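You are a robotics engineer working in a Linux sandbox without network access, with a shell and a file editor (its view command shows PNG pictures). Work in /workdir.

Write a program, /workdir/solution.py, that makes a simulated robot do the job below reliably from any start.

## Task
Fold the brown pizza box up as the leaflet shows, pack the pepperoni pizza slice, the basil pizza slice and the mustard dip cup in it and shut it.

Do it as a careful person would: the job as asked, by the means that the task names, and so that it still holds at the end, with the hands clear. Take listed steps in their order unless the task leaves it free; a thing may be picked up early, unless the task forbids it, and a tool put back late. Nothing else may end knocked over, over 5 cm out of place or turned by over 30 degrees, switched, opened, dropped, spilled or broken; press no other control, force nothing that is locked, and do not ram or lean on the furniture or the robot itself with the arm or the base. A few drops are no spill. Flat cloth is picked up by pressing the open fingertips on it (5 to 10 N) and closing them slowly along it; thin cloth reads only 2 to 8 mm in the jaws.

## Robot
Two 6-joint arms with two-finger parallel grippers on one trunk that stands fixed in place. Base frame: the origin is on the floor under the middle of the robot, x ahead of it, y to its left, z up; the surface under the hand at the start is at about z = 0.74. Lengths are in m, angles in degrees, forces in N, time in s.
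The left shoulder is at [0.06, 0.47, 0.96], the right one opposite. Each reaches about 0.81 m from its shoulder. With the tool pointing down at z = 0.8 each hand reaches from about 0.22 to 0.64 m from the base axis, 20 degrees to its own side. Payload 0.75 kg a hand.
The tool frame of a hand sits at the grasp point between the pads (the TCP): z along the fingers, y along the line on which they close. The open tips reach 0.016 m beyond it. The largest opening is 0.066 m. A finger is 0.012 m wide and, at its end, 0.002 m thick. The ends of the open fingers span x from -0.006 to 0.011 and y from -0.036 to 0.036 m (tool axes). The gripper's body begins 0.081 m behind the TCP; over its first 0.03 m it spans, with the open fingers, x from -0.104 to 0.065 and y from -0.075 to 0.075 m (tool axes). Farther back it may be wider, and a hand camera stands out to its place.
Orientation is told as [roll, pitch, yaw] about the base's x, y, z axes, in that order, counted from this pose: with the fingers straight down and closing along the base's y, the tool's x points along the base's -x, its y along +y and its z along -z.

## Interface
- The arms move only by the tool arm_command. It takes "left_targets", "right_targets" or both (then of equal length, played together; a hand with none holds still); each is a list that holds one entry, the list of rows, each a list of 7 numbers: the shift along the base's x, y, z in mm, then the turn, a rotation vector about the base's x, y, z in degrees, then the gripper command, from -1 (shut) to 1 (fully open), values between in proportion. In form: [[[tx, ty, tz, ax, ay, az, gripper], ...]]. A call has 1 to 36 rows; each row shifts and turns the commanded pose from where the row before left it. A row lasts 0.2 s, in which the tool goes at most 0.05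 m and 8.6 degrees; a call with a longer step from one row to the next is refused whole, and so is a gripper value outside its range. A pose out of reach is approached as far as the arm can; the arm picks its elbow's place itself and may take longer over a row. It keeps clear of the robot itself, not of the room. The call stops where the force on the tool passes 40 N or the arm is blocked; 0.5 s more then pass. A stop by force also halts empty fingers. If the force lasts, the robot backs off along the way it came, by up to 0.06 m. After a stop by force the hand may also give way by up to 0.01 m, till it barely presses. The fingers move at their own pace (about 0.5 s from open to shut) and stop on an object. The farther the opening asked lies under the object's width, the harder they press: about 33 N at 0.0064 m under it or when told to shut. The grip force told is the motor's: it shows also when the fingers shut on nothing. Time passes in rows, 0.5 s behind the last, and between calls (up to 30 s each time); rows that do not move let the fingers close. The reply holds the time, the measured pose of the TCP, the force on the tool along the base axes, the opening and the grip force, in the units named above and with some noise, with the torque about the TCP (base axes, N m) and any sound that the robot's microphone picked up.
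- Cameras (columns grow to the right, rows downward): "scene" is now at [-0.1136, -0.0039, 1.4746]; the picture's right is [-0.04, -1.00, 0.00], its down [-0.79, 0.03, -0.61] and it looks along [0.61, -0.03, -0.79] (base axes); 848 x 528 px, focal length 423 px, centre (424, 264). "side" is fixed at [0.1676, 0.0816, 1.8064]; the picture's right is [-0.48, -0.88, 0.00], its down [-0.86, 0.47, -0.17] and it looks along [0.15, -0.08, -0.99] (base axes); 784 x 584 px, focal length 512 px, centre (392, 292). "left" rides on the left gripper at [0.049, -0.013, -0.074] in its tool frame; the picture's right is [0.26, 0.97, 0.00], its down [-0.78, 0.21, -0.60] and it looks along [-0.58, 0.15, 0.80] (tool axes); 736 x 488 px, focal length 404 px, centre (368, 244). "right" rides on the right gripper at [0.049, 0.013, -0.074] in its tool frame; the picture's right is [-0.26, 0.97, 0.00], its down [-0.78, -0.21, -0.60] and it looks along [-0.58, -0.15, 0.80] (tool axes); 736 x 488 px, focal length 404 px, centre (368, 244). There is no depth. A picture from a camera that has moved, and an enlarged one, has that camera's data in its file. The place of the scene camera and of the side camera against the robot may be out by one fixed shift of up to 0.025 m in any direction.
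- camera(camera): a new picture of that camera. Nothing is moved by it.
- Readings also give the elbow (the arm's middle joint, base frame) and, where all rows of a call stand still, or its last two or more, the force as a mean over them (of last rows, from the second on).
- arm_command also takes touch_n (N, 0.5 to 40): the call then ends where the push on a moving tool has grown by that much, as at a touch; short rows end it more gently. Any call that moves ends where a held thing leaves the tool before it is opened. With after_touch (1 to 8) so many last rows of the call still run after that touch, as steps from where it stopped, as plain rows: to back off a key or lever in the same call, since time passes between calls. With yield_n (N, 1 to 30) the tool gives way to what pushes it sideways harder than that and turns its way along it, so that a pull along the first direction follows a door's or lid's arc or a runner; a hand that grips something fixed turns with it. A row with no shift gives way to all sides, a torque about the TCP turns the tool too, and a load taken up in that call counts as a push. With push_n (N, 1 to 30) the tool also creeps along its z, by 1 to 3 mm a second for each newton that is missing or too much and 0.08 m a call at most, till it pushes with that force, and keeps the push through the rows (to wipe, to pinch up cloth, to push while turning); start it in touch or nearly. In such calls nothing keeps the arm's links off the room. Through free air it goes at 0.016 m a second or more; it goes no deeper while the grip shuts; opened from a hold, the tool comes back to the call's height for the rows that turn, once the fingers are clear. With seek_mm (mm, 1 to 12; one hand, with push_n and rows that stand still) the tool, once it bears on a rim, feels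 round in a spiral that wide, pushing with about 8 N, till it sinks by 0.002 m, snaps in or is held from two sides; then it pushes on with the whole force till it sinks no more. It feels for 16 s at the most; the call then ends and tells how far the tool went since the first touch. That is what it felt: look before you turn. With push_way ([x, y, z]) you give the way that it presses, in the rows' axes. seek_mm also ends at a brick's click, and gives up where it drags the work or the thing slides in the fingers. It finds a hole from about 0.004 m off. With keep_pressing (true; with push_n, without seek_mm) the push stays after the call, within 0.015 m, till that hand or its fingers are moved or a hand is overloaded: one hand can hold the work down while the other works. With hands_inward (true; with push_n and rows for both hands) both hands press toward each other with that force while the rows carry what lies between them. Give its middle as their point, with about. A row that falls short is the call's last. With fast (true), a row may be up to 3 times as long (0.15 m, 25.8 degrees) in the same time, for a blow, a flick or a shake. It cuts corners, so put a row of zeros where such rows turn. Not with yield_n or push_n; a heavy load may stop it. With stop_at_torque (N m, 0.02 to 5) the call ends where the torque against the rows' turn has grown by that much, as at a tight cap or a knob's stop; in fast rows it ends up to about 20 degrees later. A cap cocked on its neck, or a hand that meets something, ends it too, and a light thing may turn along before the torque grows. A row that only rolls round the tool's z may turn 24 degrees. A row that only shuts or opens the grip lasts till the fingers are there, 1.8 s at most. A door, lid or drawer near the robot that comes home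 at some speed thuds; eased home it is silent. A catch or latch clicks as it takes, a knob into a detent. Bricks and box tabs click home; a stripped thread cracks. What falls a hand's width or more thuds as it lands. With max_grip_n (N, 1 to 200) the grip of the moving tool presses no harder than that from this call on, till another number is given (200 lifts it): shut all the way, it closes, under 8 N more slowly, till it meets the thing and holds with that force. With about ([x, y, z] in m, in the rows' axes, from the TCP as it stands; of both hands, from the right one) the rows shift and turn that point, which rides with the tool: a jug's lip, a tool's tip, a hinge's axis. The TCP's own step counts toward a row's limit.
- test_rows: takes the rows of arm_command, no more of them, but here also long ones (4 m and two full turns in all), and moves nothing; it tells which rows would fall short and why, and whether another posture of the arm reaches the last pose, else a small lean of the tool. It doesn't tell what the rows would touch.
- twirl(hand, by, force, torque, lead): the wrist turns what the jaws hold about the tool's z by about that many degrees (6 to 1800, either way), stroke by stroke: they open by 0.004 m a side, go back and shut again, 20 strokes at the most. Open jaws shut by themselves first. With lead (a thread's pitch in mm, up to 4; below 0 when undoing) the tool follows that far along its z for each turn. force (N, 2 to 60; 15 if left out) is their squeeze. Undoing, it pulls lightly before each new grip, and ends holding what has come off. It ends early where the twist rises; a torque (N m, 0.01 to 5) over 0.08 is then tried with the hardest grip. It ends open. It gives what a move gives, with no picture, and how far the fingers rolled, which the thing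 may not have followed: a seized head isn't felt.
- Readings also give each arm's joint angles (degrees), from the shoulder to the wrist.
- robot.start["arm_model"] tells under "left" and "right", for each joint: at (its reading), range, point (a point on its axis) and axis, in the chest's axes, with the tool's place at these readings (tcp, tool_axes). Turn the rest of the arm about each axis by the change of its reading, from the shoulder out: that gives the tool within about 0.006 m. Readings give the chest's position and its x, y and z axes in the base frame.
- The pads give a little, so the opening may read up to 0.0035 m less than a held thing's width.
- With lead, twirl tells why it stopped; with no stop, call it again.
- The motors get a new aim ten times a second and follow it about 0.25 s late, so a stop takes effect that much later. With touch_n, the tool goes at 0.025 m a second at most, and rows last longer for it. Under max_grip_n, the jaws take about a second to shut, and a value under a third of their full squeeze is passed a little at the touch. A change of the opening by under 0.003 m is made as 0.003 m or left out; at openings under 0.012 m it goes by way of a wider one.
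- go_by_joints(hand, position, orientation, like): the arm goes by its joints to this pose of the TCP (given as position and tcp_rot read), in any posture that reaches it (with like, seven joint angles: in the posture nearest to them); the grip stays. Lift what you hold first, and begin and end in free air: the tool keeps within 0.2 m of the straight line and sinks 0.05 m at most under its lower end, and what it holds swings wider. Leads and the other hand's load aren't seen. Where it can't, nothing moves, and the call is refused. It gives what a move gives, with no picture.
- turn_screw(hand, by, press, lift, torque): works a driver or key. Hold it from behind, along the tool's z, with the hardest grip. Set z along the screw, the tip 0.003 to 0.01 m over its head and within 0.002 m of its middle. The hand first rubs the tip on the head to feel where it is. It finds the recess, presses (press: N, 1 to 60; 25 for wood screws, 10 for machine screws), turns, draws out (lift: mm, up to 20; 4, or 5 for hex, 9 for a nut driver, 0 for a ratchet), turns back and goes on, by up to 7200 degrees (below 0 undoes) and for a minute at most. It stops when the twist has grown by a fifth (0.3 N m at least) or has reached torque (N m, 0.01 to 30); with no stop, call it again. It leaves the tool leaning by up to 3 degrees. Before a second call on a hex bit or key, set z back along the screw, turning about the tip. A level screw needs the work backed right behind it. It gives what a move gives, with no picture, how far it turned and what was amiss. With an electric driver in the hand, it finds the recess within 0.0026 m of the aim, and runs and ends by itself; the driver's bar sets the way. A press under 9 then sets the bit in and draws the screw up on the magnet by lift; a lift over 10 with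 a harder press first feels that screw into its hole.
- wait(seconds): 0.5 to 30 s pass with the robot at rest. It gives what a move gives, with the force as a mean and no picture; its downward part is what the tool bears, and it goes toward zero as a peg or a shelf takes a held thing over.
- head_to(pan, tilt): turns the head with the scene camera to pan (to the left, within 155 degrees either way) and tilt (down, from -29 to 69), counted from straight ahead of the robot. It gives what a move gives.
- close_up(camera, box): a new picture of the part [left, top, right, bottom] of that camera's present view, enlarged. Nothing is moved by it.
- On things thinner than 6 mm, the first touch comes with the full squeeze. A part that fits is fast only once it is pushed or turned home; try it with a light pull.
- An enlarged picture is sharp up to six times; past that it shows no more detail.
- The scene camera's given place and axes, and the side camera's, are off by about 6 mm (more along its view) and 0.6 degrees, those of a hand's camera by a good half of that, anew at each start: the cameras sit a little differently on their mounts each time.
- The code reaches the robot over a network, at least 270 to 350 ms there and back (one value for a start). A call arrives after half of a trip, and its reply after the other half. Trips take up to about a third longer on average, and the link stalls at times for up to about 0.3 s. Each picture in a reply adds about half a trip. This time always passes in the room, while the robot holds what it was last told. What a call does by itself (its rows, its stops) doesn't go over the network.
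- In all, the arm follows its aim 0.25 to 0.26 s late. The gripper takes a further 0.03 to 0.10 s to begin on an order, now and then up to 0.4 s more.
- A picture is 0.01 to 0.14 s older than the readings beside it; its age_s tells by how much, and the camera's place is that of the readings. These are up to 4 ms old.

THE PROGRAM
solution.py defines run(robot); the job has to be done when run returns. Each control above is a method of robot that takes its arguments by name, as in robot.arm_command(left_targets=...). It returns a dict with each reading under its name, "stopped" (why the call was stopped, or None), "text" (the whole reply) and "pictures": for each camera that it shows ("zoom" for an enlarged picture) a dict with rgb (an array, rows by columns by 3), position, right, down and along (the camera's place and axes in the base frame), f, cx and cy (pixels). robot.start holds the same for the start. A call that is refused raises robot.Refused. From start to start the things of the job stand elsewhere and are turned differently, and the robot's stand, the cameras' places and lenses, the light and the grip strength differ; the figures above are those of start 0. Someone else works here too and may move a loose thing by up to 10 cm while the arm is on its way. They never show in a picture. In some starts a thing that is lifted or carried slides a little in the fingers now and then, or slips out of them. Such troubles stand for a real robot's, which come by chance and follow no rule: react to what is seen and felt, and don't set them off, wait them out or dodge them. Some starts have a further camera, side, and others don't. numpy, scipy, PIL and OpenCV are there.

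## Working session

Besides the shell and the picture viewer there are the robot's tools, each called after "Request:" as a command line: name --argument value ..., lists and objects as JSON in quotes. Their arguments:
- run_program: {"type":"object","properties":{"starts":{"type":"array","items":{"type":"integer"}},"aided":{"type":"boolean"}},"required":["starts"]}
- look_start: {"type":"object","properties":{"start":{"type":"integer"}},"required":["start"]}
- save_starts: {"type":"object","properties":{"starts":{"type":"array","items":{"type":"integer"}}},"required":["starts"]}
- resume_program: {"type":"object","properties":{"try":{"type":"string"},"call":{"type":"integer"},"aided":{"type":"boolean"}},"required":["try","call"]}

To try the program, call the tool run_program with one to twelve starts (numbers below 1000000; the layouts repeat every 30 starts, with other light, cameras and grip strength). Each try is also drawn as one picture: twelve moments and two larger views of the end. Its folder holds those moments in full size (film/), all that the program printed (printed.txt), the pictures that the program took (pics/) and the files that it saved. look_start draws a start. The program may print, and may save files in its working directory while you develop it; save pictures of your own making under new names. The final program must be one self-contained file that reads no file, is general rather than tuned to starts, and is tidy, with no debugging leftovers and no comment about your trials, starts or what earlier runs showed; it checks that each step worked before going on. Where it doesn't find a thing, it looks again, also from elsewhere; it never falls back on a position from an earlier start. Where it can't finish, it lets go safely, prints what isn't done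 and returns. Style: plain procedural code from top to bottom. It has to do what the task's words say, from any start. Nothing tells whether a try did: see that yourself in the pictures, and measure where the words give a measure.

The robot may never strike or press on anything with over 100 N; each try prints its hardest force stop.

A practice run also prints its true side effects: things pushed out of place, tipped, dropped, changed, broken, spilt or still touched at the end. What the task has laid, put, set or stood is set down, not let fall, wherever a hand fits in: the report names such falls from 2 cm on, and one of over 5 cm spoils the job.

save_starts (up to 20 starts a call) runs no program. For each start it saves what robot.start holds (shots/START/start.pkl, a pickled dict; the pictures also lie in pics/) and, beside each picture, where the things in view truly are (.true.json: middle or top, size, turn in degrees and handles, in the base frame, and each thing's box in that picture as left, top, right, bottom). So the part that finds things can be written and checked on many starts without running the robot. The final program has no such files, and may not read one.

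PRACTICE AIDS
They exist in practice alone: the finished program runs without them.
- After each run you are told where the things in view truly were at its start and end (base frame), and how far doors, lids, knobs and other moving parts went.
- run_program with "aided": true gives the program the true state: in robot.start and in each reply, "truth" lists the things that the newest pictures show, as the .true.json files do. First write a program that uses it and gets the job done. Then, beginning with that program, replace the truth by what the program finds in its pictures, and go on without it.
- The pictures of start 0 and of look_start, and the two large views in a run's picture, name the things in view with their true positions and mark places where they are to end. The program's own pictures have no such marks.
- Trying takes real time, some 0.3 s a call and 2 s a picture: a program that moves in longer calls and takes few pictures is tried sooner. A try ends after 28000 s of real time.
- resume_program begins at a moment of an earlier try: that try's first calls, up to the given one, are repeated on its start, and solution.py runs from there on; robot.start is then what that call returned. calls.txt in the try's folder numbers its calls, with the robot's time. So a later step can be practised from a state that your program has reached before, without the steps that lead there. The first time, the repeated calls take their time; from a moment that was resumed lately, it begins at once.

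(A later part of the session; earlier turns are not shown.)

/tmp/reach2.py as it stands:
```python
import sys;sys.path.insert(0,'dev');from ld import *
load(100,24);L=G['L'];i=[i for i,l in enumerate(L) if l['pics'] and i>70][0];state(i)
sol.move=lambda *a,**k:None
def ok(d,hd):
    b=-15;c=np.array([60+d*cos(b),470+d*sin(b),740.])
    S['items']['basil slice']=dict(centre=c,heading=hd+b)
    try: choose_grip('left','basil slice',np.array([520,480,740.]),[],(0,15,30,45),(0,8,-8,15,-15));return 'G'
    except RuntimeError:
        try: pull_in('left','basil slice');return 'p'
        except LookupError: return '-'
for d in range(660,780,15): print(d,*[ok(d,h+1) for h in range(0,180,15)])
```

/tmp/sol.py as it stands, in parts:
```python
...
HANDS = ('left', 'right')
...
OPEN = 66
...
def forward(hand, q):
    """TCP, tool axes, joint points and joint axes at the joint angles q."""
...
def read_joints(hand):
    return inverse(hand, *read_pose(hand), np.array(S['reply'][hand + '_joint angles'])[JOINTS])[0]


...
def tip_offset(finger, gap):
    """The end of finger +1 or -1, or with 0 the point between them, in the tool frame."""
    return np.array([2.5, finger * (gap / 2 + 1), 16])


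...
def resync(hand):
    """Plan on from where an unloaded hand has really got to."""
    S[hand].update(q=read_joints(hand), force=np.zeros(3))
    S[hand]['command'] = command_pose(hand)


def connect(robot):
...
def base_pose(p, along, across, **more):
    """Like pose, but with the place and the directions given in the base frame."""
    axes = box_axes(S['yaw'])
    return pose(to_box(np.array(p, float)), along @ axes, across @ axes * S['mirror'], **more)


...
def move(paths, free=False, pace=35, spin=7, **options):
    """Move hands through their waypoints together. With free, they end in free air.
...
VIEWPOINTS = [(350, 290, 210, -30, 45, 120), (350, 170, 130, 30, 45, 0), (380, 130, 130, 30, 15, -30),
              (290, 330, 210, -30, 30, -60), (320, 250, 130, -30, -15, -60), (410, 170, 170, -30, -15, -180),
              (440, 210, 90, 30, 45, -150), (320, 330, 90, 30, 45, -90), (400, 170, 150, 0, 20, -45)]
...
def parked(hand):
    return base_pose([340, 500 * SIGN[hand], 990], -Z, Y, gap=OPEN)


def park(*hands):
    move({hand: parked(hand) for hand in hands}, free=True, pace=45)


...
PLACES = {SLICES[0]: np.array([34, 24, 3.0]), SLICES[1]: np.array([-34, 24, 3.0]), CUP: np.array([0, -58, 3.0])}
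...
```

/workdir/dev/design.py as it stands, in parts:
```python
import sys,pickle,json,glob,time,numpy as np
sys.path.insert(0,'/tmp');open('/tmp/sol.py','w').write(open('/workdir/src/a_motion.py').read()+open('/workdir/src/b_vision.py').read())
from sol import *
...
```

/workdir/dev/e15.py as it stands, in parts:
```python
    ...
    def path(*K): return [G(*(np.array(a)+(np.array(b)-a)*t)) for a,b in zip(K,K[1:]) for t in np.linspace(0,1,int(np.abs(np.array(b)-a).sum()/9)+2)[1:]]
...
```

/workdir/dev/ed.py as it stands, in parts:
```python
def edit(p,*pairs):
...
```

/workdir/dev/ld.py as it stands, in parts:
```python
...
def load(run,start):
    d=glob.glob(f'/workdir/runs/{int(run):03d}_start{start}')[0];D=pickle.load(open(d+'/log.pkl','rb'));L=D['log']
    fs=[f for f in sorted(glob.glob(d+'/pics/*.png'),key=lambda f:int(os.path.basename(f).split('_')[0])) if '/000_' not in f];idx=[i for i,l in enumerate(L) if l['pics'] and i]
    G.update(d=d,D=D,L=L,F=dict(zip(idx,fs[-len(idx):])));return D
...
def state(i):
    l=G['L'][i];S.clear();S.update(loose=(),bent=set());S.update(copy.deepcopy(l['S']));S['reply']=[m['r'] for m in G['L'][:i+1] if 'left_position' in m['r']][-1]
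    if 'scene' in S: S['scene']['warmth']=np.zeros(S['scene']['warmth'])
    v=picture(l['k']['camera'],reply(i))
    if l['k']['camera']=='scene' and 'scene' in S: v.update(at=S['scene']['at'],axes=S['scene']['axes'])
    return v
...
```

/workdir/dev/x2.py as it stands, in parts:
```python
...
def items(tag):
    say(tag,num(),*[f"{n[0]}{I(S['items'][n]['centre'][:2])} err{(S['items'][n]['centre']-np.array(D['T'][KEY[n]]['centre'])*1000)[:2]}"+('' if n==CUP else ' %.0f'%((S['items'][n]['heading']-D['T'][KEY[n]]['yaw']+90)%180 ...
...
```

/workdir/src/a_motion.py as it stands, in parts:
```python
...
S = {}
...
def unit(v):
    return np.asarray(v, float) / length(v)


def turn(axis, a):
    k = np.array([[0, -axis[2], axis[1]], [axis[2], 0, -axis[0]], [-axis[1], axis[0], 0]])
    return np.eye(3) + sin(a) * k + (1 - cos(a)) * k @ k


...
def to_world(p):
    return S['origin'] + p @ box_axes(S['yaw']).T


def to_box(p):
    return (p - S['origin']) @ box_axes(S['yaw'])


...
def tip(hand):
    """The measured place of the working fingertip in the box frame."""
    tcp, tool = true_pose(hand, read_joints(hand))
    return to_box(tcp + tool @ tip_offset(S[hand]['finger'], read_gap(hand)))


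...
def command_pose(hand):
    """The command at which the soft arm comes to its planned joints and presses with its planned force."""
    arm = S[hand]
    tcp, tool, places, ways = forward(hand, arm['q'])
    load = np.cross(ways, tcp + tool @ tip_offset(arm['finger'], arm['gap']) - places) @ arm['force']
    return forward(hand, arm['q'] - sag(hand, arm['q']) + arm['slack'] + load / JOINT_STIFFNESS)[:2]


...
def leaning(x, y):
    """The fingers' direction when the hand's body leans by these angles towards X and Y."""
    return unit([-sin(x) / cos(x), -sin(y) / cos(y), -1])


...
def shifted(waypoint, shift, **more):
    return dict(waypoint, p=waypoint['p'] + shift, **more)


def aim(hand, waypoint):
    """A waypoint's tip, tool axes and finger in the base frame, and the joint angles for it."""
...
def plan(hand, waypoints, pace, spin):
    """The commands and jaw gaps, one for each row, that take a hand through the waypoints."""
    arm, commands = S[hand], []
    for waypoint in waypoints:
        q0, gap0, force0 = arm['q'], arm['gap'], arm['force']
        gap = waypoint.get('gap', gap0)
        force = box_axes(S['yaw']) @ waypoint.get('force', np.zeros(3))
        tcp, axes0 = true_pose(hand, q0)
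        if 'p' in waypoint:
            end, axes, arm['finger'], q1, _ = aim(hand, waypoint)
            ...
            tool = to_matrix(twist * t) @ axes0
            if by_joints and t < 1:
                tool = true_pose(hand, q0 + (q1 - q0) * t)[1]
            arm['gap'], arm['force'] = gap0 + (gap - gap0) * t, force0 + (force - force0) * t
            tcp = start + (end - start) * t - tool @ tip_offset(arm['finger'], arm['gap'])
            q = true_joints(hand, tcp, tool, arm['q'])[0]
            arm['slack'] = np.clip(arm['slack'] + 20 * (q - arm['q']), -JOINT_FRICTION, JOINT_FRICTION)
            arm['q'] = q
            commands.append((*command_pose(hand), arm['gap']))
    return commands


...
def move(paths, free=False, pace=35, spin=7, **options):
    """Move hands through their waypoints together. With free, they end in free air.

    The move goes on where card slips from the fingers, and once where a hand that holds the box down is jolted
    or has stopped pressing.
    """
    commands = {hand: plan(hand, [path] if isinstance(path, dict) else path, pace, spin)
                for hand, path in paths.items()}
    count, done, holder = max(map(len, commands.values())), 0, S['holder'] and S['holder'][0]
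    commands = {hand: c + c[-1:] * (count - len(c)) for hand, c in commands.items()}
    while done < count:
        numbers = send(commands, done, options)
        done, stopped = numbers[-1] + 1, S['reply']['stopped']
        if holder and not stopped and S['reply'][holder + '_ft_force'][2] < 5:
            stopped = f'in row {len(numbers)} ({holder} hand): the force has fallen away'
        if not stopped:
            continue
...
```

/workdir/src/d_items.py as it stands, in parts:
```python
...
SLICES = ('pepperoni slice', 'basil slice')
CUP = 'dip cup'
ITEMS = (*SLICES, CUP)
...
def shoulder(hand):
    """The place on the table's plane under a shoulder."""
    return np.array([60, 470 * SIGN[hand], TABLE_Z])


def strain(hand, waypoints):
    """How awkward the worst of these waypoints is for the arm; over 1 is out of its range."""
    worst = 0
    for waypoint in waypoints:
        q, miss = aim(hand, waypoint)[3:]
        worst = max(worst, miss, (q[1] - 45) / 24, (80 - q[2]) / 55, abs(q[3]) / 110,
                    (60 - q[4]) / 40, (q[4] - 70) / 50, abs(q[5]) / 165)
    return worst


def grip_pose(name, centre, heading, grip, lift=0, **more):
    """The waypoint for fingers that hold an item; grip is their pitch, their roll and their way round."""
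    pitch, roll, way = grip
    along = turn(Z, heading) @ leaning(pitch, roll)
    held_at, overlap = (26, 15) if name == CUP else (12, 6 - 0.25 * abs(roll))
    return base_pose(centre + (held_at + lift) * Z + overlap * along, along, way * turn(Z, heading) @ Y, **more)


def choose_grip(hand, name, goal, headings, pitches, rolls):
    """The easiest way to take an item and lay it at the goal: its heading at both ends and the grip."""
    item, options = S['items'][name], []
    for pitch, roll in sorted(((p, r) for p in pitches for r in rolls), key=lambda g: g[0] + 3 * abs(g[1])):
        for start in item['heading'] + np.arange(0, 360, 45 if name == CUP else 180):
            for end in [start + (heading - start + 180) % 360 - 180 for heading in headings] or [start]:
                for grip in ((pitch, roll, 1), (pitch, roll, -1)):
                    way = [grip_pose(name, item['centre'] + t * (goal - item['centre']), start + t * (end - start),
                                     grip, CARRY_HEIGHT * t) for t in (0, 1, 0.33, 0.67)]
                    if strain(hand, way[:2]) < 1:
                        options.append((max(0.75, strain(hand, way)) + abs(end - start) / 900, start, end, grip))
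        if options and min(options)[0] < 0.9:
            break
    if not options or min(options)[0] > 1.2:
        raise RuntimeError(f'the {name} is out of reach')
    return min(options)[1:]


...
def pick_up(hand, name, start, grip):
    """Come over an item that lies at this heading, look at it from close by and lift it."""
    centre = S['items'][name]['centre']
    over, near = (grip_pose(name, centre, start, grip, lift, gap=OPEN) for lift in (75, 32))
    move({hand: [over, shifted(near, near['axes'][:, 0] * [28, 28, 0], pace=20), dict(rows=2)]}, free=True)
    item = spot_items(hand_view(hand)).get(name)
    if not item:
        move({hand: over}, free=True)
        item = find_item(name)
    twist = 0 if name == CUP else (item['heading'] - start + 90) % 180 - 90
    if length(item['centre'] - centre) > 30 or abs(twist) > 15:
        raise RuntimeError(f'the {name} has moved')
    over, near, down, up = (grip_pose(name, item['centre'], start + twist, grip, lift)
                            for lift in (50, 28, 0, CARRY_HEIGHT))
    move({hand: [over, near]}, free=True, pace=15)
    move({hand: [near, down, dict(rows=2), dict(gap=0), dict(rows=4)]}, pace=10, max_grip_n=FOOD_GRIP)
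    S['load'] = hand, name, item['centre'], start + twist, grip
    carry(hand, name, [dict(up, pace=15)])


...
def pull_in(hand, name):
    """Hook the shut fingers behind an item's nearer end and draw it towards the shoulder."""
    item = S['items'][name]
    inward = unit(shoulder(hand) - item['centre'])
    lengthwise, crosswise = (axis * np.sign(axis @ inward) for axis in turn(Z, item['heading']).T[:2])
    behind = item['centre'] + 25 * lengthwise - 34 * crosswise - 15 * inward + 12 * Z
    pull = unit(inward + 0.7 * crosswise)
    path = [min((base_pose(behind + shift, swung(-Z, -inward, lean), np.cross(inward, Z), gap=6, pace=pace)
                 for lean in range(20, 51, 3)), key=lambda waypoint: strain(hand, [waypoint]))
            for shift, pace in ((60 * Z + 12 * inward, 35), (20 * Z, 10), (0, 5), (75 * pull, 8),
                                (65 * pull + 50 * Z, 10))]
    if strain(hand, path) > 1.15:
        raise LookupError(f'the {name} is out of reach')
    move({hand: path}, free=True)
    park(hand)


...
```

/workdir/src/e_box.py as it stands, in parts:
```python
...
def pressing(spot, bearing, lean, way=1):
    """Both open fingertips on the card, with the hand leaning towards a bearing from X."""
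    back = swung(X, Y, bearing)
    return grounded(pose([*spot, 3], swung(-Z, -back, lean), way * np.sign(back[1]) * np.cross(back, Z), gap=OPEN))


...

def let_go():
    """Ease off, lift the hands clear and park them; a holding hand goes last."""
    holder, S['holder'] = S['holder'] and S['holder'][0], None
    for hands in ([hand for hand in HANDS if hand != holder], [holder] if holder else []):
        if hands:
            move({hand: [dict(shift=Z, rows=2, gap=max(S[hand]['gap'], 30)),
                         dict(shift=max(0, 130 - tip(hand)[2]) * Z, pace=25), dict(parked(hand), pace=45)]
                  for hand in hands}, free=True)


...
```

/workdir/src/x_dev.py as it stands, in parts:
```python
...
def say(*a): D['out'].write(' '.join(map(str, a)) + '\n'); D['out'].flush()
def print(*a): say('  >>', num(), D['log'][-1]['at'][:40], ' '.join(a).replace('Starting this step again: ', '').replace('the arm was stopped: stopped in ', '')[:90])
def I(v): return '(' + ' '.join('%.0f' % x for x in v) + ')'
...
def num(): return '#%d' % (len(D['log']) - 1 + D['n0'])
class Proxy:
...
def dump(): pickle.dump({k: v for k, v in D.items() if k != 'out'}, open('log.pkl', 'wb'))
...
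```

Request:
run_program --starts '[768]' --aided true

```text
start 768: the program ran to its end; ended at 25 s after 13 calls; force stops 2, the hardest at 43 N; side effects: none; picture: runs/109_start768/film.png
truly, at the start (base frame, m): brown pizza box middle [0.429, 0.035, 0.741], turned 161.0 degrees; pepperoni pizza slice middle [0.512, 0.31, 0.75], turned 3.0 degrees; brown pizza box inside top [0.429, 0.033, 0.743], turned 161.0 degrees; basil pizza slice middle [0.681, 0.401, 0.75], turned -68.0 degrees; mustard dip cup middle [0.541, -0.357, 0.754], turned 24.0 degrees; brown pizza box back wall middle [0.389, -0.082, 0.741], turned to -0.0 degrees (shut 90.0, open 0.0); brown pizza box right back ear middle [0.278, -0.043, 0.741], turned to 0.0 degrees (shut 90.0, open 0.0); brown pizza box lid middle [0.351, -0.193, 0.741], turned to 0.0 degrees (shut 90.0, open 0.0); brown pizza box right lid wing middle [0.247, -0.161, 0.741], turned to 0.0 degrees (shut 90.0, open 0.0); brown pizza box right side middle [0.318, 0.073, 0.741], turned to 0.0 degrees (shut 90.0, open 0.0); brown pizza box left back ear middle [0.501, -0.12, 0.741], turned to 0.0 degrees (shut 90.0, open 0.0); brown pizza box left lid wing middle [0.452, -0.232, 0.741], turned to 0.0 degrees (shut 90.0, open 0.0); brown pizza box right front ear middle [0.358, 0.191, 0.741], turned to -0.0 degrees (shut 90.0, open 0.0); brown pizza box left side middle [0.541, -0.004, 0.741], turned to 0.0 degrees (shut 90.0, open 0.0); brown pizza box lid flap middle [0.314, -0.301, 0.741], turned to 0.0 degrees (shut 90.0, open 0.0); brown pizza box front wall middle [0.47, 0.151, 0.741], turned to -0.0 degrees (shut 90.0, open 0.0)
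truly, at the end (base frame, m): brown pizza box middle [0.429, 0.035, 0.741], turned 161.0 degrees; pepperoni pizza slice middle [0.512, 0.31, 0.75], turned 3.0 degrees; brown pizza box inside top [0.429, 0.033, 0.743], turned 161.0 degrees; basil pizza slice middle [0.663, 0.403, 0.75], turned -70.0 degrees; mustard dip cup middle [0.541, -0.357, 0.754], turned 24.0 degrees; brown pizza box lid flap middle [0.314, -0.301, 0.741], turned to 0.0 degrees (shut 90.0, open 0.0); brown pizza box left lid wing middle [0.452, -0.232, 0.741], turned to 0.0 degrees (shut 90.0, open 0.0); brown pizza box right front ear middle [0.358, 0.191, 0.741], turned to -0.0 degrees (shut 90.0, open 0.0); brown pizza box lid middle [0.351, -0.193, 0.741], turned to 0.0 degrees (shut 90.0, open 0.0); brown pizza box inner wall middle [0.487, 0.203, 0.741], turned to 0.0 degrees (shut 90.0, open 0.0); brown pizza box wall top middle [0.478, 0.177, 0.741], turned to -0.0 degrees (shut 90.0, open 0.0); brown pizza box right lid wing middle [0.247, -0.161, 0.741], turned to 0.0 degrees (shut 90.0, open 0.0)
truly, parts that move: brown pizza box back wall turns from 90 (shut) to 0 (open) degrees: -0 at the start, -0 to -0 on the way, -0 at the end; brown pizza box right back ear turns from 90 (shut) to 0 (open) degrees: 0 at the start, 0 to 0 on the way, 0 at the end; brown pizza box lid turns from 90 (shut) to 0 (open) degrees: 0 at the start, 0 to 0 on the way, 0 at the end; brown pizza box right lid wing turns from 90 (shut) to 0 (open) degrees: 0 at the start, 0 to 0 on the way, 0 at the end; brown pizza box right side turns from 90 (shut) to 0 (open) degrees: 0 at the start, 0 to 0 on the way, 0 at the end; brown pizza box left back ear turns from 90 (shut) to 0 (open) degrees: 0 at the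 start, 0 to 0 on the way, 0 at the end; brown pizza box left lid wing turns from 90 (shut) to 0 (open) degrees: 0 at the start, 0 to 0 on the way, 0 at the end; brown pizza box right front ear turns from 90 (shut) to 0 (open) degrees: -0 at the start, -0 to -0 on the way, -0 at the end
```

```bash
cd /workdir && ./o | cut -c1-200
```

```text
== 109_start768
55 45 (662 378 842) q (54 45) plan (55 45) F (-7 2 0) None 
62 32 (680 376 837) q (62 31) plan (62 32) F (-8 2 -1) None 
65 27 (684 375 832) q (65 26) plan (65 27) F (-3 2 1) None 
68 22 (695 373 870) q (65 20) plan (68 22) F (-21 3 5) None 
70 19 (700 372 887) q (64 18) plan (70 19) F (-16 4 7) None 
72 16 (702 372 897) q (63 18) plan (72 16) F (-26 4 8) None 
the arm was stopped: stopped in row 2 (left hand): the force on the tool passed its limit at 40 N (the readings are from after the stop); the commanded pose is now the measured one
   err (697 372 883) q (65 18) plan (65 18) F (7 -0 -1) stopped in row 2 (left hand): the force on the tool passed its limit at 40 N (the readings are from after the stop); the commanded pose is now t
55 45 (662 375 839) q (54 46) plan (55 45) F (8 -2 -2) None 
55 45 (665 374 846) q (54 46) plan (55 45) F (7 -2 -1) None 
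72 16 (695 371 838) q (67 22) plan (72 16) F (-10 2 4) None 
the arm was stopped: stopped in row 2 (left hand): the force on the tool passed its limit at 43 N (the readings are from after the stop); the commanded pose is now the measured one
   err (650 378 764) q (63 43) plan (63 43) F (5 -0 -0) stopped in row 2 (left hand): the force on the tool passed its limit at 43 N (the readings are from after the stop); the commanded pose is now t
```

```bash
cd /workdir && python - <<'E'
import pickle,glob,collections
c=collections.Counter()
for f in glob.glob('shots/*/start.pkl'):
    m=pickle.load(open(f,'rb'))['arm_model'];c[str(m['left']['range'][1]),str(m['right']['range'][1])]+=1
print(c)
print(pickle.load(open('runs/109_start768/log.pkl','rb'))['log'][0]['r']['arm_model']['left']['range'])
E
cat > /tmp/x.py <<'E'
def run(robot):
    robot=Proxy(robot);connect(robot);park(*HANDS)
    for h,q0 in (('left',0),('left',11),('left',25),('left',46),('right',11),('right',46)):
        def W(q1,q2):
            p,a=forward(h,np.array([q0,q1,q2,0,128-q1-q2,0.]))[:2];return base_pose(p+a@tip_offset(0,66),a[:,2],a[:,1],gap=OPEN)
        out=[]
        try:
            for q1,q2 in ((50,45),(60,36),(63,33),(65,31),(67,29),(69,27),(60,36),(50,45)):
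                if q0==46 and h=='right' or q0==25 or q0==46: pass
                move({h:W(q1,q2)},pace=25 if q1==50 else 6);q=read_joints(h);out.append('%d>%.1f,%.0f'%(q1,q[1],q[2]-q2))
        except RuntimeError as t: out.append('STOP')
        say(h,q0,*out);resync(h);park(h)
    dump()
E
./mk /tmp/x.py; cat > /tmp/v.py <<'E'
import sys;sys.path.insert(0,'dev');from ld import *
load(106,768);state(62)
for h,q0 in (('left',0),('left',11),('left',25),('left',46),('right',11),('right',46)): print(h,q0,*[forward(h,np.array([q0,q1,q2,0,128-q1-q2,0.]))[0].round() for q1,q2 in ((50,45),(69,27))])
E
python /tmp/v.py
```

```text
Counter({('[-104.0, 70.0]', '[-104.0, 70.0]'): 110})
[[-175.0, 175.0], [-104.0, 70.0], [0.0, 0.0], [2.0, 178.0], [-175.0, 175.0], [-105.0, 126.0], [-175.0, 175.0]]
left 0 [784. 470. 958.] [817. 470. 858.]
left 11 [771. 332. 958.] [803. 325. 858.]
left 25 [716. 164. 958.] [746. 150. 858.]
left 46 [563. -51. 958.] [586. -75. 858.]
right 11 [ 771. -332.  958.] [ 803. -326.  858.]
right 46 [563.  51. 958.] [586.  75. 858.]
```

```bash
cd /workdir && sed -i "s/('left',25),//; s/('right',11)/('right',5)/" /tmp/x.py && ./mk /tmp/x.py
```

```text
(no output)
```

Request:
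run_program --starts '[768]' --aided true

```text
start 768: the program ran to its end; ended at 104 s after 46 calls; force stops 0; side effects: none; picture: runs/110_start768/film.png
truly, at the start (base frame, m): brown pizza box middle [0.429, 0.035, 0.741], turned 161.0 degrees; pepperoni pizza slice middle [0.512, 0.31, 0.75], turned 3.0 degrees; brown pizza box inside top [0.429, 0.033, 0.743], turned 161.0 degrees; basil pizza slice middle [0.681, 0.401, 0.75], turned -68.0 degrees; mustard dip cup middle [0.541, -0.357, 0.754], turned 24.0 degrees; brown pizza box back wall middle [0.389, -0.082, 0.741], turned to -0.0 degrees (shut 90.0, open 0.0); brown pizza box right back ear middle [0.278, -0.043, 0.741], turned to 0.0 degrees (shut 90.0, open 0.0); brown pizza box lid middle [0.351, -0.193, 0.741], turned to 0.0 degrees (shut 90.0, open 0.0); brown pizza box right lid wing middle [0.247, -0.161, 0.741], turned to 0.0 degrees (shut 90.0, open 0.0); brown pizza box right side middle [0.318, 0.073, 0.741], turned to 0.0 degrees (shut 90.0, open 0.0); brown pizza box left back ear middle [0.501, -0.12, 0.741], turned to 0.0 degrees (shut 90.0, open 0.0); brown pizza box left lid wing middle [0.452, -0.232, 0.741], turned to 0.0 degrees (shut 90.0, open 0.0); brown pizza box right front ear middle [0.358, 0.191, 0.741], turned to -0.0 degrees (shut 90.0, open 0.0); brown pizza box left side middle [0.541, -0.004, 0.741], turned to 0.0 degrees (shut 90.0, open 0.0); brown pizza box lid flap middle [0.314, -0.301, 0.741], turned to 0.0 degrees (shut 90.0, open 0.0); brown pizza box front wall middle [0.47, 0.151, 0.741], turned to -0.0 degrees (shut 90.0, open 0.0)
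truly, at the end (base frame, m): brown pizza box middle [0.429, 0.035, 0.741], turned 161.0 degrees; pepperoni pizza slice middle [0.512, 0.31, 0.75], turned 3.0 degrees; brown pizza box inside top [0.429, 0.033, 0.743], turned 161.0 degrees; basil pizza slice middle [0.681, 0.401, 0.75], turned -68.0 degrees; mustard dip cup middle [0.541, -0.357, 0.754], turned 24.0 degrees; brown pizza box lid flap middle [0.314, -0.301, 0.741], turned to 0.0 degrees (shut 90.0, open 0.0); brown pizza box left lid wing middle [0.452, -0.232, 0.741], turned to 0.0 degrees (shut 90.0, open 0.0); brown pizza box lid middle [0.351, -0.193, 0.741], turned to 0.0 degrees (shut 90.0, open 0.0); brown pizza box right front ear middle [0.358, 0.191, 0.741], turned to -0.0 degrees (shut 90.0, open 0.0); brown pizza box inner wall middle [0.487, 0.203, 0.741], turned to 0.0 degrees (shut 90.0, open 0.0); brown pizza box wall top middle [0.478, 0.177, 0.741], turned to -0.0 degrees (shut 90.0, open 0.0); brown pizza box right lid wing middle [0.247, -0.161, 0.741], turned to 0.0 degrees (shut 90.0, open 0.0)
truly, parts that move: brown pizza box back wall turns from 90 (shut) to 0 (open) degrees: -0 at the start, -0 to -0 on the way, -0 at the end; brown pizza box right back ear turns from 90 (shut) to 0 (open) degrees: 0 at the start, 0 to 0 on the way, 0 at the end; brown pizza box lid turns from 90 (shut) to 0 (open) degrees: 0 at the start, 0 to 0 on the way, 0 at the end; brown pizza box right lid wing turns from 90 (shut) to 0 (open) degrees: 0 at the start, 0 to 0 on the way, 0 at the end; brown pizza box right side turns from 90 (shut) to 0 (open) degrees: 0 at the start, 0 to 0 on the way, 0 at the end; brown pizza box left back ear turns from 90 (shut) to 0 (open) degrees: 0 at the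 start, 0 to 0 on the way, 0 at the end; brown pizza box left lid wing turns from 90 (shut) to 0 (open) degrees: 0 at the start, 0 to 0 on the way, 0 at the end; brown pizza box right front ear turns from 90 (shut) to 0 (open) degrees: -0 at the start, -0 to -0 on the way, -0 at the end
```

```bash
cd /workdir && ./o | cut -c1-200
```

```text
== 110_start768
left 0 50>48.5,2 60>59.0,1 63>61.7,2 65>63.6,2 67>65.7,2 69>67.2,1 60>59.8,1 50>49.4,2
left 11 50>49.2,1 60>58.8,1 63>62.0,1 65>63.6,2 67>65.7,2 69>67.5,2 60>59.7,1 50>49.8,1
left 46 50>49.2,0 60>58.7,1 63>62.3,-0 65>64.7,-1 67>66.6,-1 69>68.1,-1 60>60.4,-1 50>50.3,-1
right 5 50>50.5,-2 60>59.9,-0 63>62.7,-0 65>65.2,-1 67>66.8,-1 69>68.8,-1 60>60.7,-1 50>51.0,-2
right 46 50>49.4,0 60>58.6,1 63>62.3,0 65>64.4,-0 67>66.1,0 69>68.2,0 60>60.5,-1 50>49.8,0
```

```bash
cd /workdir && python - <<'E'
import sys;sys.path.insert(0,'dev');from ed import edit
edit('a_motion.py',('''    """The commands and jaw gaps, one for each row, that take a hand through the waypoints."""''','''    """The commands, jaw gaps and joint angles, one for each row, that take a hand through the waypoints."""'''),
("commands.append((*command_pose(hand), arm['gap']))","commands.append((*command_pose(hand), arm['gap'], q))"),
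('''    The move goes on where card slips from the fingers, and once where a hand that holds the box down is jolted
    or has stopped pressing.
    """
    commands = {hand: plan(hand, [path] if isinstance(path, dict) else path, pace, spin)
                for hand, path in paths.items()}
''','''    A move that would stretch an arm nearly straight isn't begun. A move goes on where card slips from the fingers,
    and once where a hand that holds the box down is jolted or has stopped pressing.
    """
    arms = {hand: dict(S[hand]) for hand in paths}
    commands = {hand: plan(hand, [path] if isinstance(path, dict) else path, pace, spin)
                for hand, path in paths.items()}
    if any(q[2] < min(26, arms[hand]['q'][2] - 2) for hand in paths for *_, q in commands[hand]):
        S.update(arms)
        raise RuntimeError('the arm would be overstretched')
'''))
edit('d_items.py',("(80 - q[2]) / 55","(100 - q[2]) / 65"),
('''def choose_grip(''','''def viewing_poses(name, centre, heading, grip):
    """The waypoints for open fingers over an item, and for a close look at it from the hand."""
    over, near = (grip_pose(name, centre, heading, grip, lift, gap=OPEN) for lift in (75, 32))
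    return over, shifted(near, near['axes'][:, 0] * [28, 28, 0], pace=20)


def choose_grip('''),
('''                    if strain(hand, way[:2]) < 1:
                        options.append((max(0.75, strain(hand, way)) + abs(end - start) / 900, start, end, grip))
''','''                    musts = [*way[:2], *viewing_poses(name, item['centre'], start, grip),
                             grip_pose(name, goal, end, grip, 80)]
                    if all(strain(hand, [waypoint]) < 1 for waypoint in musts):
                        cost = max(0.75, strain(hand, musts + way[2:])) + abs(end - start) / 900
                        options.append((cost, start, end, grip))
'''),
('''    over, near = (grip_pose(name, centre, start, grip, lift, gap=OPEN) for lift in (75, 32))
    move({hand: [over, shifted(near, near['axes'][:, 0] * [28, 28, 0], pace=20), dict(rows=2)]}, free=True)
''','''    over, close = viewing_poses(name, centre, start, grip)
    move({hand: [over, close, dict(rows=2)]}, free=True)
'''),("if strain(hand, path) > 1.15:","if strain(hand, path) > 1.05:"))
edit('e_box.py',('''def let_go():''','''def lift_clear(hand):
    """The waypoint that lifts a hand over the box; a stretched arm draws back as it rises."""
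    inward = unit((to_box(shoulder(hand)) - tip(hand)) * [1, 1, 0])
    return dict(shift=max(0, 130 - tip(hand)[2]) * Z + 2 * max(0, 45 - S[hand]['q'][2]) * inward, pace=25)


def let_go():'''),('''            move({hand: [dict(shift=Z, rows=2, gap=max(S[hand]['gap'], 30)),
                         dict(shift=max(0, 130 - tip(hand)[2]) * Z, pace=25), dict(parked(hand), pace=45)]
                  for hand in hands}, free=True)
''','''            move({hand: [dict(shift=Z, rows=2, gap=max(S[hand]['gap'], 30)), lift_clear(hand),
                         dict(parked(hand), pace=45)] for hand in hands}, free=True)
'''))
E
python /tmp/reach2.py
cat > /tmp/r5.py <<'E'
import sys;sys.path.insert(0,'dev');from ld import *
import time,collections
load(106,768);state(62);h='left';ALL=([],(0,15,30,45),(0,8,-8,15,-15))
def t(name,c,hd,goal,ch=ALL,hand='left'):
    S['items'][name]=dict(centre=np.array([*c,740.]),heading=hd);t0=time.time()
    try: r=choose_grip(hand,name,np.array([*goal,740.]),*ch)[2]
    except RuntimeError: r=None
    return f'{r} {time.time()-t0:.0f}s'
S['origin'],S['yaw']=np.array([370,15,740.]),0
for d in ((0,0),(15,-15)):
  print('pack',[t(n,c,hd,to_world(PLACES[n])[:2]+d,([90,-90],(0,15),(0,))) for n in ITEMS for c,hd in (((560,380),20),((380,420),120))])
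print('cup handover',[t(CUP,c,0,(500,520)) for c in ((376,-30),(395,-50),(345,-90))],[t(CUP,c,0,(380,-35),hand='right') for c in ((654,-306),(720,-330),(450,-506))])
print('slice handover',[t(SLICES[1],(385,-40),hd,(500,520)) for hd in range(0,180,30)])
print('slice to handover',[t(SLICES[1],(600,380),hd,(380,35)) for hd in range(0,180,30)])
print([t(SLICES[1],c,hd,(560,380)) for c,hd in (((735,323),-19),((651,150),94),((681,480),-128),((674,412),114))])
# calibration viewpoints at their extremes
print('cal',min(aim('left',base_pose([x+30,y-50,740+z],leaning(a,b),turn(Z,r)@Y))[3][2] for x,y,z,a,b,r in VIEWPOINTS))
E
python /tmp/r5.py
```

```text
660 G p G G G p p p G G G G
675 G p G p G p p p G G G G
690 G p p p p p p p p G G G
705 G p p p p - - - p G G G
720 G p p p - - - - - - G G
735 p p - - - - - - - - - p
750 - - - - - - - - - - - -
765 - - - - - - - - - - - -
pack ['(0, 0, 1) 0s', '(0, 0, 1) 0s', '(0, 0, 1) 0s', '(0, 0, 1) 0s', '(15, 0, -1) 1s', '(15, 0, -1) 1s']
pack ['(15, 0, -1) 0s', '(0, 0, -1) 0s', '(0, 0, 1) 0s', '(0, 0, 1) 0s', '(15, 0, 1) 1s', '(15, 0, 1) 1s']
cup handover ['(15, 0, -1) 0s', '(15, 0, -1) 0s', '(30, 0, -1) 1s'] ['(15, 0, -1) 0s', '(30, 0, -1) 1s', '(0, 0, 1) 0s']
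slice handover ['(0, 15, 1) 0s', '(0, 8, 1) 0s', '(30, 0, 1) 0s', '(15, 0, -1) 0s', '(15, 0, -1) 0s', '(15, -8, -1) 0s']
slice to handover ['(0, 0, 1) 0s', '(0, 0, 1) 0s', '(0, 0, -1) 0s', '(0, 0, -1) 0s', '(0, 0, -1) 0s', '(0, 0, -1) 0s']
['(45, -15, -1) 1s', '(30, 15, -1) 1s', '(30, 0, -1) 0s', '(30, 0, -1) 0s']
cal 45.2731234663331
```

```bash
cd /workdir && cat > /tmp/f.py <<'E'
TRIES=5
_cg=choose_grip
def choose_grip(hand,name,*a):
    c=S['items'][name]['centre']
    if name!=CUP and c[0]>620 and 0<c[1]<200: raise RuntimeError('forced')
    r=_cg(hand,name,*a); say('  grip',name[:5],I(c[:2]),r[2]); return r
_pi=pull_in
def pull_in(hand,name):
    say('  pull',num(),I(S['items'][name]['centre']),'%.0f'%S['items'][name]['heading']); _pi(hand,name)
_plan=plan
def plan(hand,*a):
    c=_plan(hand,*a);lo=min(x[3][2] for x in c);hi=max(x[3][1] for x in c)
    if lo<34 or hi>67: say('  stretch',num(),traceback.extract_stack()[-3].name,'%.0f %.0f'%(hi,lo))
    return c
E
./mk /tmp/f.py
```

```text
(no output)
```

Request:
run_program --starts '[768,59,33,56]' --aided true

```text
start 768: the program ran to its end; ended at 1086 s after 439 calls; force stops 0; side effects: none; picture: runs/111_start768/film.png
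truly, at the start (base frame, m): brown pizza box middle [0.429, 0.035, 0.741], turned 161.0 degrees; pepperoni pizza slice middle [0.512, 0.31, 0.75], turned 3.0 degrees; brown pizza box inside top [0.429, 0.033, 0.743], turned 161.0 degrees; basil pizza slice middle [0.681, 0.401, 0.75], turned -68.0 degrees; mustard dip cup middle [0.541, -0.357, 0.754], turned 24.0 degrees; brown pizza box back wall middle [0.389, -0.082, 0.741], turned to -0.0 degrees (shut 90.0, open 0.0); brown pizza box right back ear middle [0.278, -0.043, 0.741], turned to 0.0 degrees (shut 90.0, open 0.0); brown pizza box lid middle [0.351, -0.193, 0.741], turned to 0.0 degrees (shut 90.0, open 0.0); brown pizza box right lid wing middle [0.247, -0.161, 0.741], turned to 0.0 degrees (shut 90.0, open 0.0); brown pizza box right side middle [0.318, 0.073, 0.741], turned to 0.0 degrees (shut 90.0, open 0.0); brown pizza box left back ear middle [0.501, -0.12, 0.741], turned to 0.0 degrees (shut 90.0, open 0.0); brown pizza box left lid wing middle [0.452, -0.232, 0.741], turned to 0.0 degrees (shut 90.0, open 0.0); brown pizza box right front ear middle [0.358, 0.191, 0.741], turned to -0.0 degrees (shut 90.0, open 0.0); brown pizza box left side middle [0.541, -0.004, 0.741], turned to 0.0 degrees (shut 90.0, open 0.0); brown pizza box lid flap middle [0.314, -0.301, 0.741], turned to 0.0 degrees (shut 90.0, open 0.0); brown pizza box front wall middle [0.47, 0.151, 0.741], turned to -0.0 degrees (shut 90.0, open 0.0)
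truly, at the end (base frame, m): brown pizza box middle [0.366, 0.011, 0.741], turned 179.0 degrees; pepperoni pizza slice middle [0.401, 0.036, 0.753], turned -91.0 degrees; brown pizza box inside top [0.366, 0.009, 0.743], turned 179.0 degrees; basil pizza slice middle [0.332, 0.038, 0.753], turned -91.0 degrees; mustard dip cup middle [0.366, -0.043, 0.757], turned 25.0 degrees; brown pizza box wall top middle [0.367, 0.107, 0.79], turned to 89.9 degrees (shut 90.0, open 0.0)
truly, parts that move: brown pizza box back wall turns from 90 (shut) to 0 (open) degrees: -0 at the start, -0 to 90.5 on the way, 88.8 at the end; brown pizza box right back ear turns from 90 (shut) to 0 (open) degrees: 0 at the start, -54.7 to 163.2 on the way, 89.5 at the end; brown pizza box lid turns from 90 (shut) to 0 (open) degrees: 0 at the start, 0 to 93.5 on the way, 93.5 at the end; brown pizza box right lid wing turns from 90 (shut) to 0 (open) degrees: 0 at the start, -0.3 to 145.7 on the way, 87.9 at the end; brown pizza box right side turns from 90 (shut) to 0 (open) degrees: 0 at the start, 0 to 153.4 on the way, 90.4 at the end; brown pizza box left back ear turns from 90 (shut) to 0 (open) degrees: 0 at the start, -65.7 to 160.7 on the way, 89.5 at the end; brown pizza box left lid wing turns from 90 (shut) to 0 (open) degrees: 0 at the start, 0 to 147.2 on the way, 87.8 at the end; brown pizza box right front ear turns from 90 (shut) to 0 (open) degrees: -0 at the start, -54.8 to 161.2 on the way, 89.6 at the end

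start 59: the program ran to its end; ended at 1176 s after 462 calls; force stops 1, the hardest at 40 N; side effects: none; picture: runs/111_start59/film.png
truly, at the start (base frame, m): brown pizza box middle [0.442, 0.172, 0.741], turned 179.0 degrees; pepperoni pizza slice middle [0.5, 0.519, 0.75], turned 43.0 degrees; brown pizza box inside top [0.442, 0.171, 0.743], turned 179.0 degrees; basil pizza slice middle [0.651, 0.15, 0.75], turned 94.0 degrees; mustard dip cup middle [0.48, -0.315, 0.754], turned 16.0 degrees; brown pizza box wall top middle [0.445, 0.323, 0.741], turned to -0.0 degrees (shut 90.0, open 0.0); brown pizza box inner wall middle [0.446, 0.35, 0.741], turned to 0.0 degrees (shut 90.0, open 0.0); brown pizza box front wall middle [0.445, 0.296, 0.741], turned to -0.0 degrees (shut 90.0, open 0.0); brown pizza box right lid wing middle [0.328, -0.07, 0.741], turned to 0.0 degrees (shut 90.0, open 0.0); brown pizza box right front ear middle [0.327, 0.3, 0.741], turned to -0.0 degrees (shut 90.0, open 0.0); brown pizza box left front ear middle [0.563, 0.295, 0.741], turned to -0.0 degrees (shut 90.0, open 0.0); brown pizza box right back ear middle [0.322, 0.052, 0.741], turned to 0.0 degrees (shut 90.0, open 0.0); brown pizza box lid middle [0.437, -0.069, 0.741], turned to 0.0 degrees (shut 90.0, open 0.0); brown pizza box right side middle [0.324, 0.175, 0.741], turned to 0.0 degrees (shut 90.0, open 0.0); brown pizza box left side middle [0.56, 0.17, 0.741], turned to 0.0 degrees (shut 90.0, open 0.0); brown pizza box back wall middle [0.439, 0.049, 0.741], turned to -0.0 degrees (shut 90.0, open 0.0)
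truly, at the end (base frame, m): brown pizza box middle [0.37, 0.02, 0.741], turned 178.0 degrees; pepperoni pizza slice middle [0.405, 0.049, 0.753], turned -91.0 degrees; basil pizza slice middle [0.335, 0.045, 0.753], turned 89.0 degrees; mustard dip cup middle [0.369, -0.036, 0.757], turned 16.0 degrees; brown pizza box wall top middle [0.372, 0.116, 0.79], turned to 89.4 degrees (shut 90.0, open 0.0)
truly, parts that move: brown pizza box wall top turns from 90 (shut) to 0 (open) degrees: -0 at the start, -0 to 98.2 on the way, 89.4 at the end; brown pizza box inner wall turns from 90 (shut) to 0 (open) degrees: 0 at the start, -0.5 to 101.1 on the way, 89.7 at the end; brown pizza box front wall turns from 90 (shut) to 0 (open) degrees: -0 at the start, -0 to 90.5 on the way, 89.4 at the end; brown pizza box right lid wing turns from 90 (shut) to 0 (open) degrees: 0 at the start, 0 to 145.4 on the way, 87.9 at the end; brown pizza box right front ear turns from 90 (shut) to 0 (open) degrees: -0 at the start, -48.5 to 162.7 on the way, 89.6 at the end; brown pizza box left front ear turns from 90 (shut) to 0 (open) degrees: -0 at the start, -50.2 to 161.3 on the way, 89.6 at the end; brown pizza box right back ear turns from 90 (shut) to 0 (open) degrees: 0 at the start, -48.5 to 163.1 on the way, 89.6 at the end; brown pizza box lid turns from 90 (shut) to 0 (open) degrees: 0 at the start, 0 to 91.9 on the way, 91.9 at the end

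start 33: the program ran to its end; ended at 1103 s after 443 calls; force stops 0; side effects: none; picture: runs/111_start33/film.png
truly, at the start (base frame, m): brown pizza box middle [0.444, -0.094, 0.741], turned 28.0 degrees; pepperoni pizza slice middle [0.454, 0.358, 0.75], turned 146.0 degrees; brown pizza box inside top [0.443, -0.093, 0.743], turned 28.0 degrees; basil pizza slice middle [0.665, 0.381, 0.75], turned 179.0 degrees; mustard dip cup middle [0.5, -0.41, 0.754], turned -117.0 degrees; brown pizza box left side middle [0.339, -0.149, 0.741], turned to 0.0 degrees (shut 90.0, open 0.0); brown pizza box lid middle [0.331, 0.119, 0.741], turned to -0.0 degrees (shut 90.0, open 0.0); brown pizza box lid flap middle [0.278, 0.22, 0.741], turned to 0.0 degrees (shut 90.0, open 0.0); brown pizza box left back ear middle [0.282, -0.041, 0.741], turned to 0.0 degrees (shut 90.0, open 0.0); brown pizza box right lid wing middle [0.426, 0.173, 0.741], turned to 0.0 degrees (shut 90.0, open 0.0); brown pizza box left front ear middle [0.398, -0.26, 0.741], turned to -0.0 degrees (shut 90.0, open 0.0); brown pizza box left lid wing middle [0.234, 0.071, 0.741], turned to 0.0 degrees (shut 90.0, open 0.0); brown pizza box back wall middle [0.386, 0.015, 0.741], turned to -0.0 degrees (shut 90.0, open 0.0); brown pizza box front wall middle [0.501, -0.203, 0.741], turned to -0.0 degrees (shut 90.0, open 0.0); brown pizza box right back ear middle [0.491, 0.069, 0.741], turned to 0.0 degrees (shut 90.0, open 0.0); brown pizza box wall top middle [0.514, -0.228, 0.741], turned to -0.0 degrees (shut 90.0, open 0.0)
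truly, at the end (base frame, m): brown pizza box middle [0.374, -0.016, 0.741], turned 0.0 degrees; pepperoni pizza slice middle [0.408, -0.039, 0.753], turned -90.0 degrees; brown pizza box inside top [0.374, -0.014, 0.743], turned 0.0 degrees; basil pizza slice middle [0.34, -0.04, 0.753], turned -90.0 degrees; mustard dip cup middle [0.374, 0.043, 0.757], turned -117.0 degrees; brown pizza box wall top middle [0.374, -0.112, 0.79], turned to 89.2 degrees (shut 90.0, open 0.0)
truly, parts that move: brown pizza box left side turns from 90 (shut) to 0 (open) degrees: 0 at the start, 0 to 153.6 on the way, 90.3 at the end; brown pizza box lid turns from 90 (shut) to 0 (open) degrees: -0 at the start, -0 to 92.6 on the way, 92.6 at the end; brown pizza box lid flap turns from 90 (shut) to 0 (open) degrees: 0 at the start, -25.8 to 127.1 on the way, 87.5 at the end; brown pizza box left back ear turns from 90 (shut) to 0 (open) degrees: 0 at the start, -55.6 to 162.3 on the way, 89.6 at the end; brown pizza box right lid wing turns from 90 (shut) to 0 (open) degrees: 0 at the start, -0.2 to 146.7 on the way, 87.8 at the end; brown pizza box left front ear turns from 90 (shut) to 0 (open) degrees: -0 at the start, -55.6 to 162.8 on the way, 89.6 at the end; brown pizza box left lid wing turns from 90 (shut) to 0 (open) degrees: 0 at the start, 0 to 146.6 on the way, 87.9 at the end; brown pizza box back wall turns from 90 (shut) to 0 (open) degrees: -0 at the start, -0 to 90.5 on the way, 89.6 at the end

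start 56: the program ran to its end; ended at 1061 s after 428 calls; force stops 0; side effects: none; picture: runs/111_start56/film.png
truly, at the start (base frame, m): brown pizza box middle [0.46, 0.163, 0.741], turned -176.0 degrees; pepperoni pizza slice middle [0.352, 0.547, 0.75], turned 118.0 degrees; brown pizza box inside top [0.46, 0.162, 0.743], turned -176.0 degrees; basil pizza slice middle [0.479, 0.433, 0.75], turned -41.0 degrees; mustard dip cup middle [0.654, -0.306, 0.754], turned -15.0 degrees; brown pizza box right back ear middle [0.352, 0.032, 0.741], turned to 0.0 degrees (shut 90.0, open 0.0); brown pizza box right lid wing middle [0.371, -0.089, 0.741], turned to 0.0 degrees (shut 90.0, open 0.0); brown pizza box right side middle [0.342, 0.154, 0.741], turned to 0.0 degrees (shut 90.0, open 0.0); brown pizza box back wall middle [0.47, 0.04, 0.741], turned to -0.0 degrees (shut 90.0, open 0.0); brown pizza box lid middle [0.479, -0.077, 0.741], turned to 0.0 degrees (shut 90.0, open 0.0); brown pizza box inner wall middle [0.446, 0.34, 0.741], turned to 0.0 degrees (shut 90.0, open 0.0); brown pizza box right front ear middle [0.333, 0.279, 0.741], turned to -0.0 degrees (shut 90.0, open 0.0); brown pizza box wall top middle [0.449, 0.314, 0.741], turned to -0.0 degrees (shut 90.0, open 0.0); brown pizza box front wall middle [0.451, 0.286, 0.741], turned to -0.0 degrees (shut 90.0, open 0.0); brown pizza box lid flap middle [0.487, -0.19, 0.741], turned to 0.0 degrees (shut 90.0, open 0.0); brown pizza box left front ear middle [0.568, 0.297, 0.741], turned to -0.0 degrees (shut 90.0, open 0.0)
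truly, at the end (base frame, m): brown pizza box middle [0.374, 0.022, 0.741], turned -178.0 degrees; pepperoni pizza slice middle [0.408, 0.046, 0.753], turned 92.0 degrees; basil pizza slice middle [0.338, 0.048, 0.753], turned -88.0 degrees; mustard dip cup middle [0.376, -0.034, 0.757], turned -9.0 degrees; brown pizza box wall top middle [0.37, 0.118, 0.79], turned to 90.2 degrees (shut 90.0, open 0.0)
truly, parts that move: brown pizza box right back ear turns from 90 (shut) to 0 (open) degrees: 0 at the start, -49.2 to 161.4 on the way, 89.6 at the end; brown pizza box right lid wing turns from 90 (shut) to 0 (open) degrees: 0 at the start, 0 to 145.7 on the way, 87.9 at the end; brown pizza box right side turns from 90 (shut) to 0 (open) degrees: 0 at the start, 0 to 151.8 on the way, 90.2 at the end; brown pizza box back wall turns from 90 (shut) to 0 (open) degrees: -0 at the start, -0.1 to 90.5 on the way, 89.8 at the end; brown pizza box lid turns from 90 (shut) to 0 (open) degrees: 0 at the start, 0 to 92.4 on the way, 92.4 at the end; brown pizza box inner wall turns from 90 (shut) to 0 (open) degrees: 0 at the start, -1.5 to 98.9 on the way, 88.9 at the end; brown pizza box right front ear turns from 90 (shut) to 0 (open) degrees: -0 at the start, -49.2 to 163 on the way, 89.6 at the end; brown pizza box wall top turns from 90 (shut) to 0 (open) degrees: -0 at the start, -0 to 97.8 on the way, 90.2 at the end
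```

```bash
cd /workdir && ./o | grep -v " ok #\|click" | cut -c1-150
```

```text
== 111_start33
  grip peppe (455 356) (0, 0, -1)
  grip peppe (368 25) (0, 8, -1)
  grip basil (664 381) (15, 0, -1)
  grip basil (370 28) (15, 0, -1)
  grip peppe (378 -476) (0, 0, -1)
  grip basil (559 -516) (0, 0, -1)
  grip dip c (501 -409) (15, 0, -1)
END #443 1101.8
== 111_start56
  grip basil (484 426) (0, 0, -1)
  grip dip c (649 -313) (15, 0, -1)
  grip dip c (358 -34) (15, 0, -1)
  grip peppe (358 541) (0, 0, -1)
  grip basil (522 479) (0, 0, -1)
  grip dip c (362 398) (15, 0, -1)
END #428 1060.1
== 111_start59
  grip dip c (482 -309) (0, 0, 1)
  pull #62 (649 156 740) 95
  grip basil (592 171) (15, 0, -1)
  grip dip c (541 -437) (0, 0, 1)
  grip dip c (383 -31) (15, 0, -1)
  grip peppe (494 523) (0, 0, 1)
  grip basil (381 421) (0, 0, -1)
  grip dip c (559 385) (15, 0, -1)
END #462 1174.6
== 111_start768
  grip peppe (507 318) (0, 0, 1)
  grip basil (674 413) (30, 0, -1)
  grip dip c (551 -347) (0, 0, 1)
  grip dip c (372 -32) (15, 0, -1)
  grip peppe (498 398) (0, 0, 1)
  grip basil (559 539) (0, 0, -1)
  grip dip c (358 401) (15, 0, -1)
END #439 1084.5
```

```bash
cd /workdir && cat > /tmp/v.py <<'E'
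import sys;sys.path.insert(0,'dev');from ld import *
load(111,59)
for i,l in enumerate(G['L']):
    s=l['r'].get('stopped')
    if s and 'force' in s: print(i,l['at'][:60],s[:90],l['r']['left_ft_force'],l['r']['right_ft_force'],{h:l['tips'][h][2].round() for h in HANDS})
E
python /tmp/v.py; cat src/[a-w]_*.py > solution.py && cp solution.py keep/v10.py && python -c "import solution" && awk 'length>120' solution.py; wc -l solution.py; grep -n "truth\|pickle\|open(" solution.py
```

```text
182 prise:1159<fold_side:1172<try_to:1038<run:1624<<module>:75<_ stopped in row 4 (right hand): the force on the tool passed its limit at 40 N (the reading [1.7, -2.4, -0.8] [-2.0, -2.8, 0.6] {'left': array([0., 0., 0.]), 'right': array([  0.,   0., -18.])}
1579 solution.py
```

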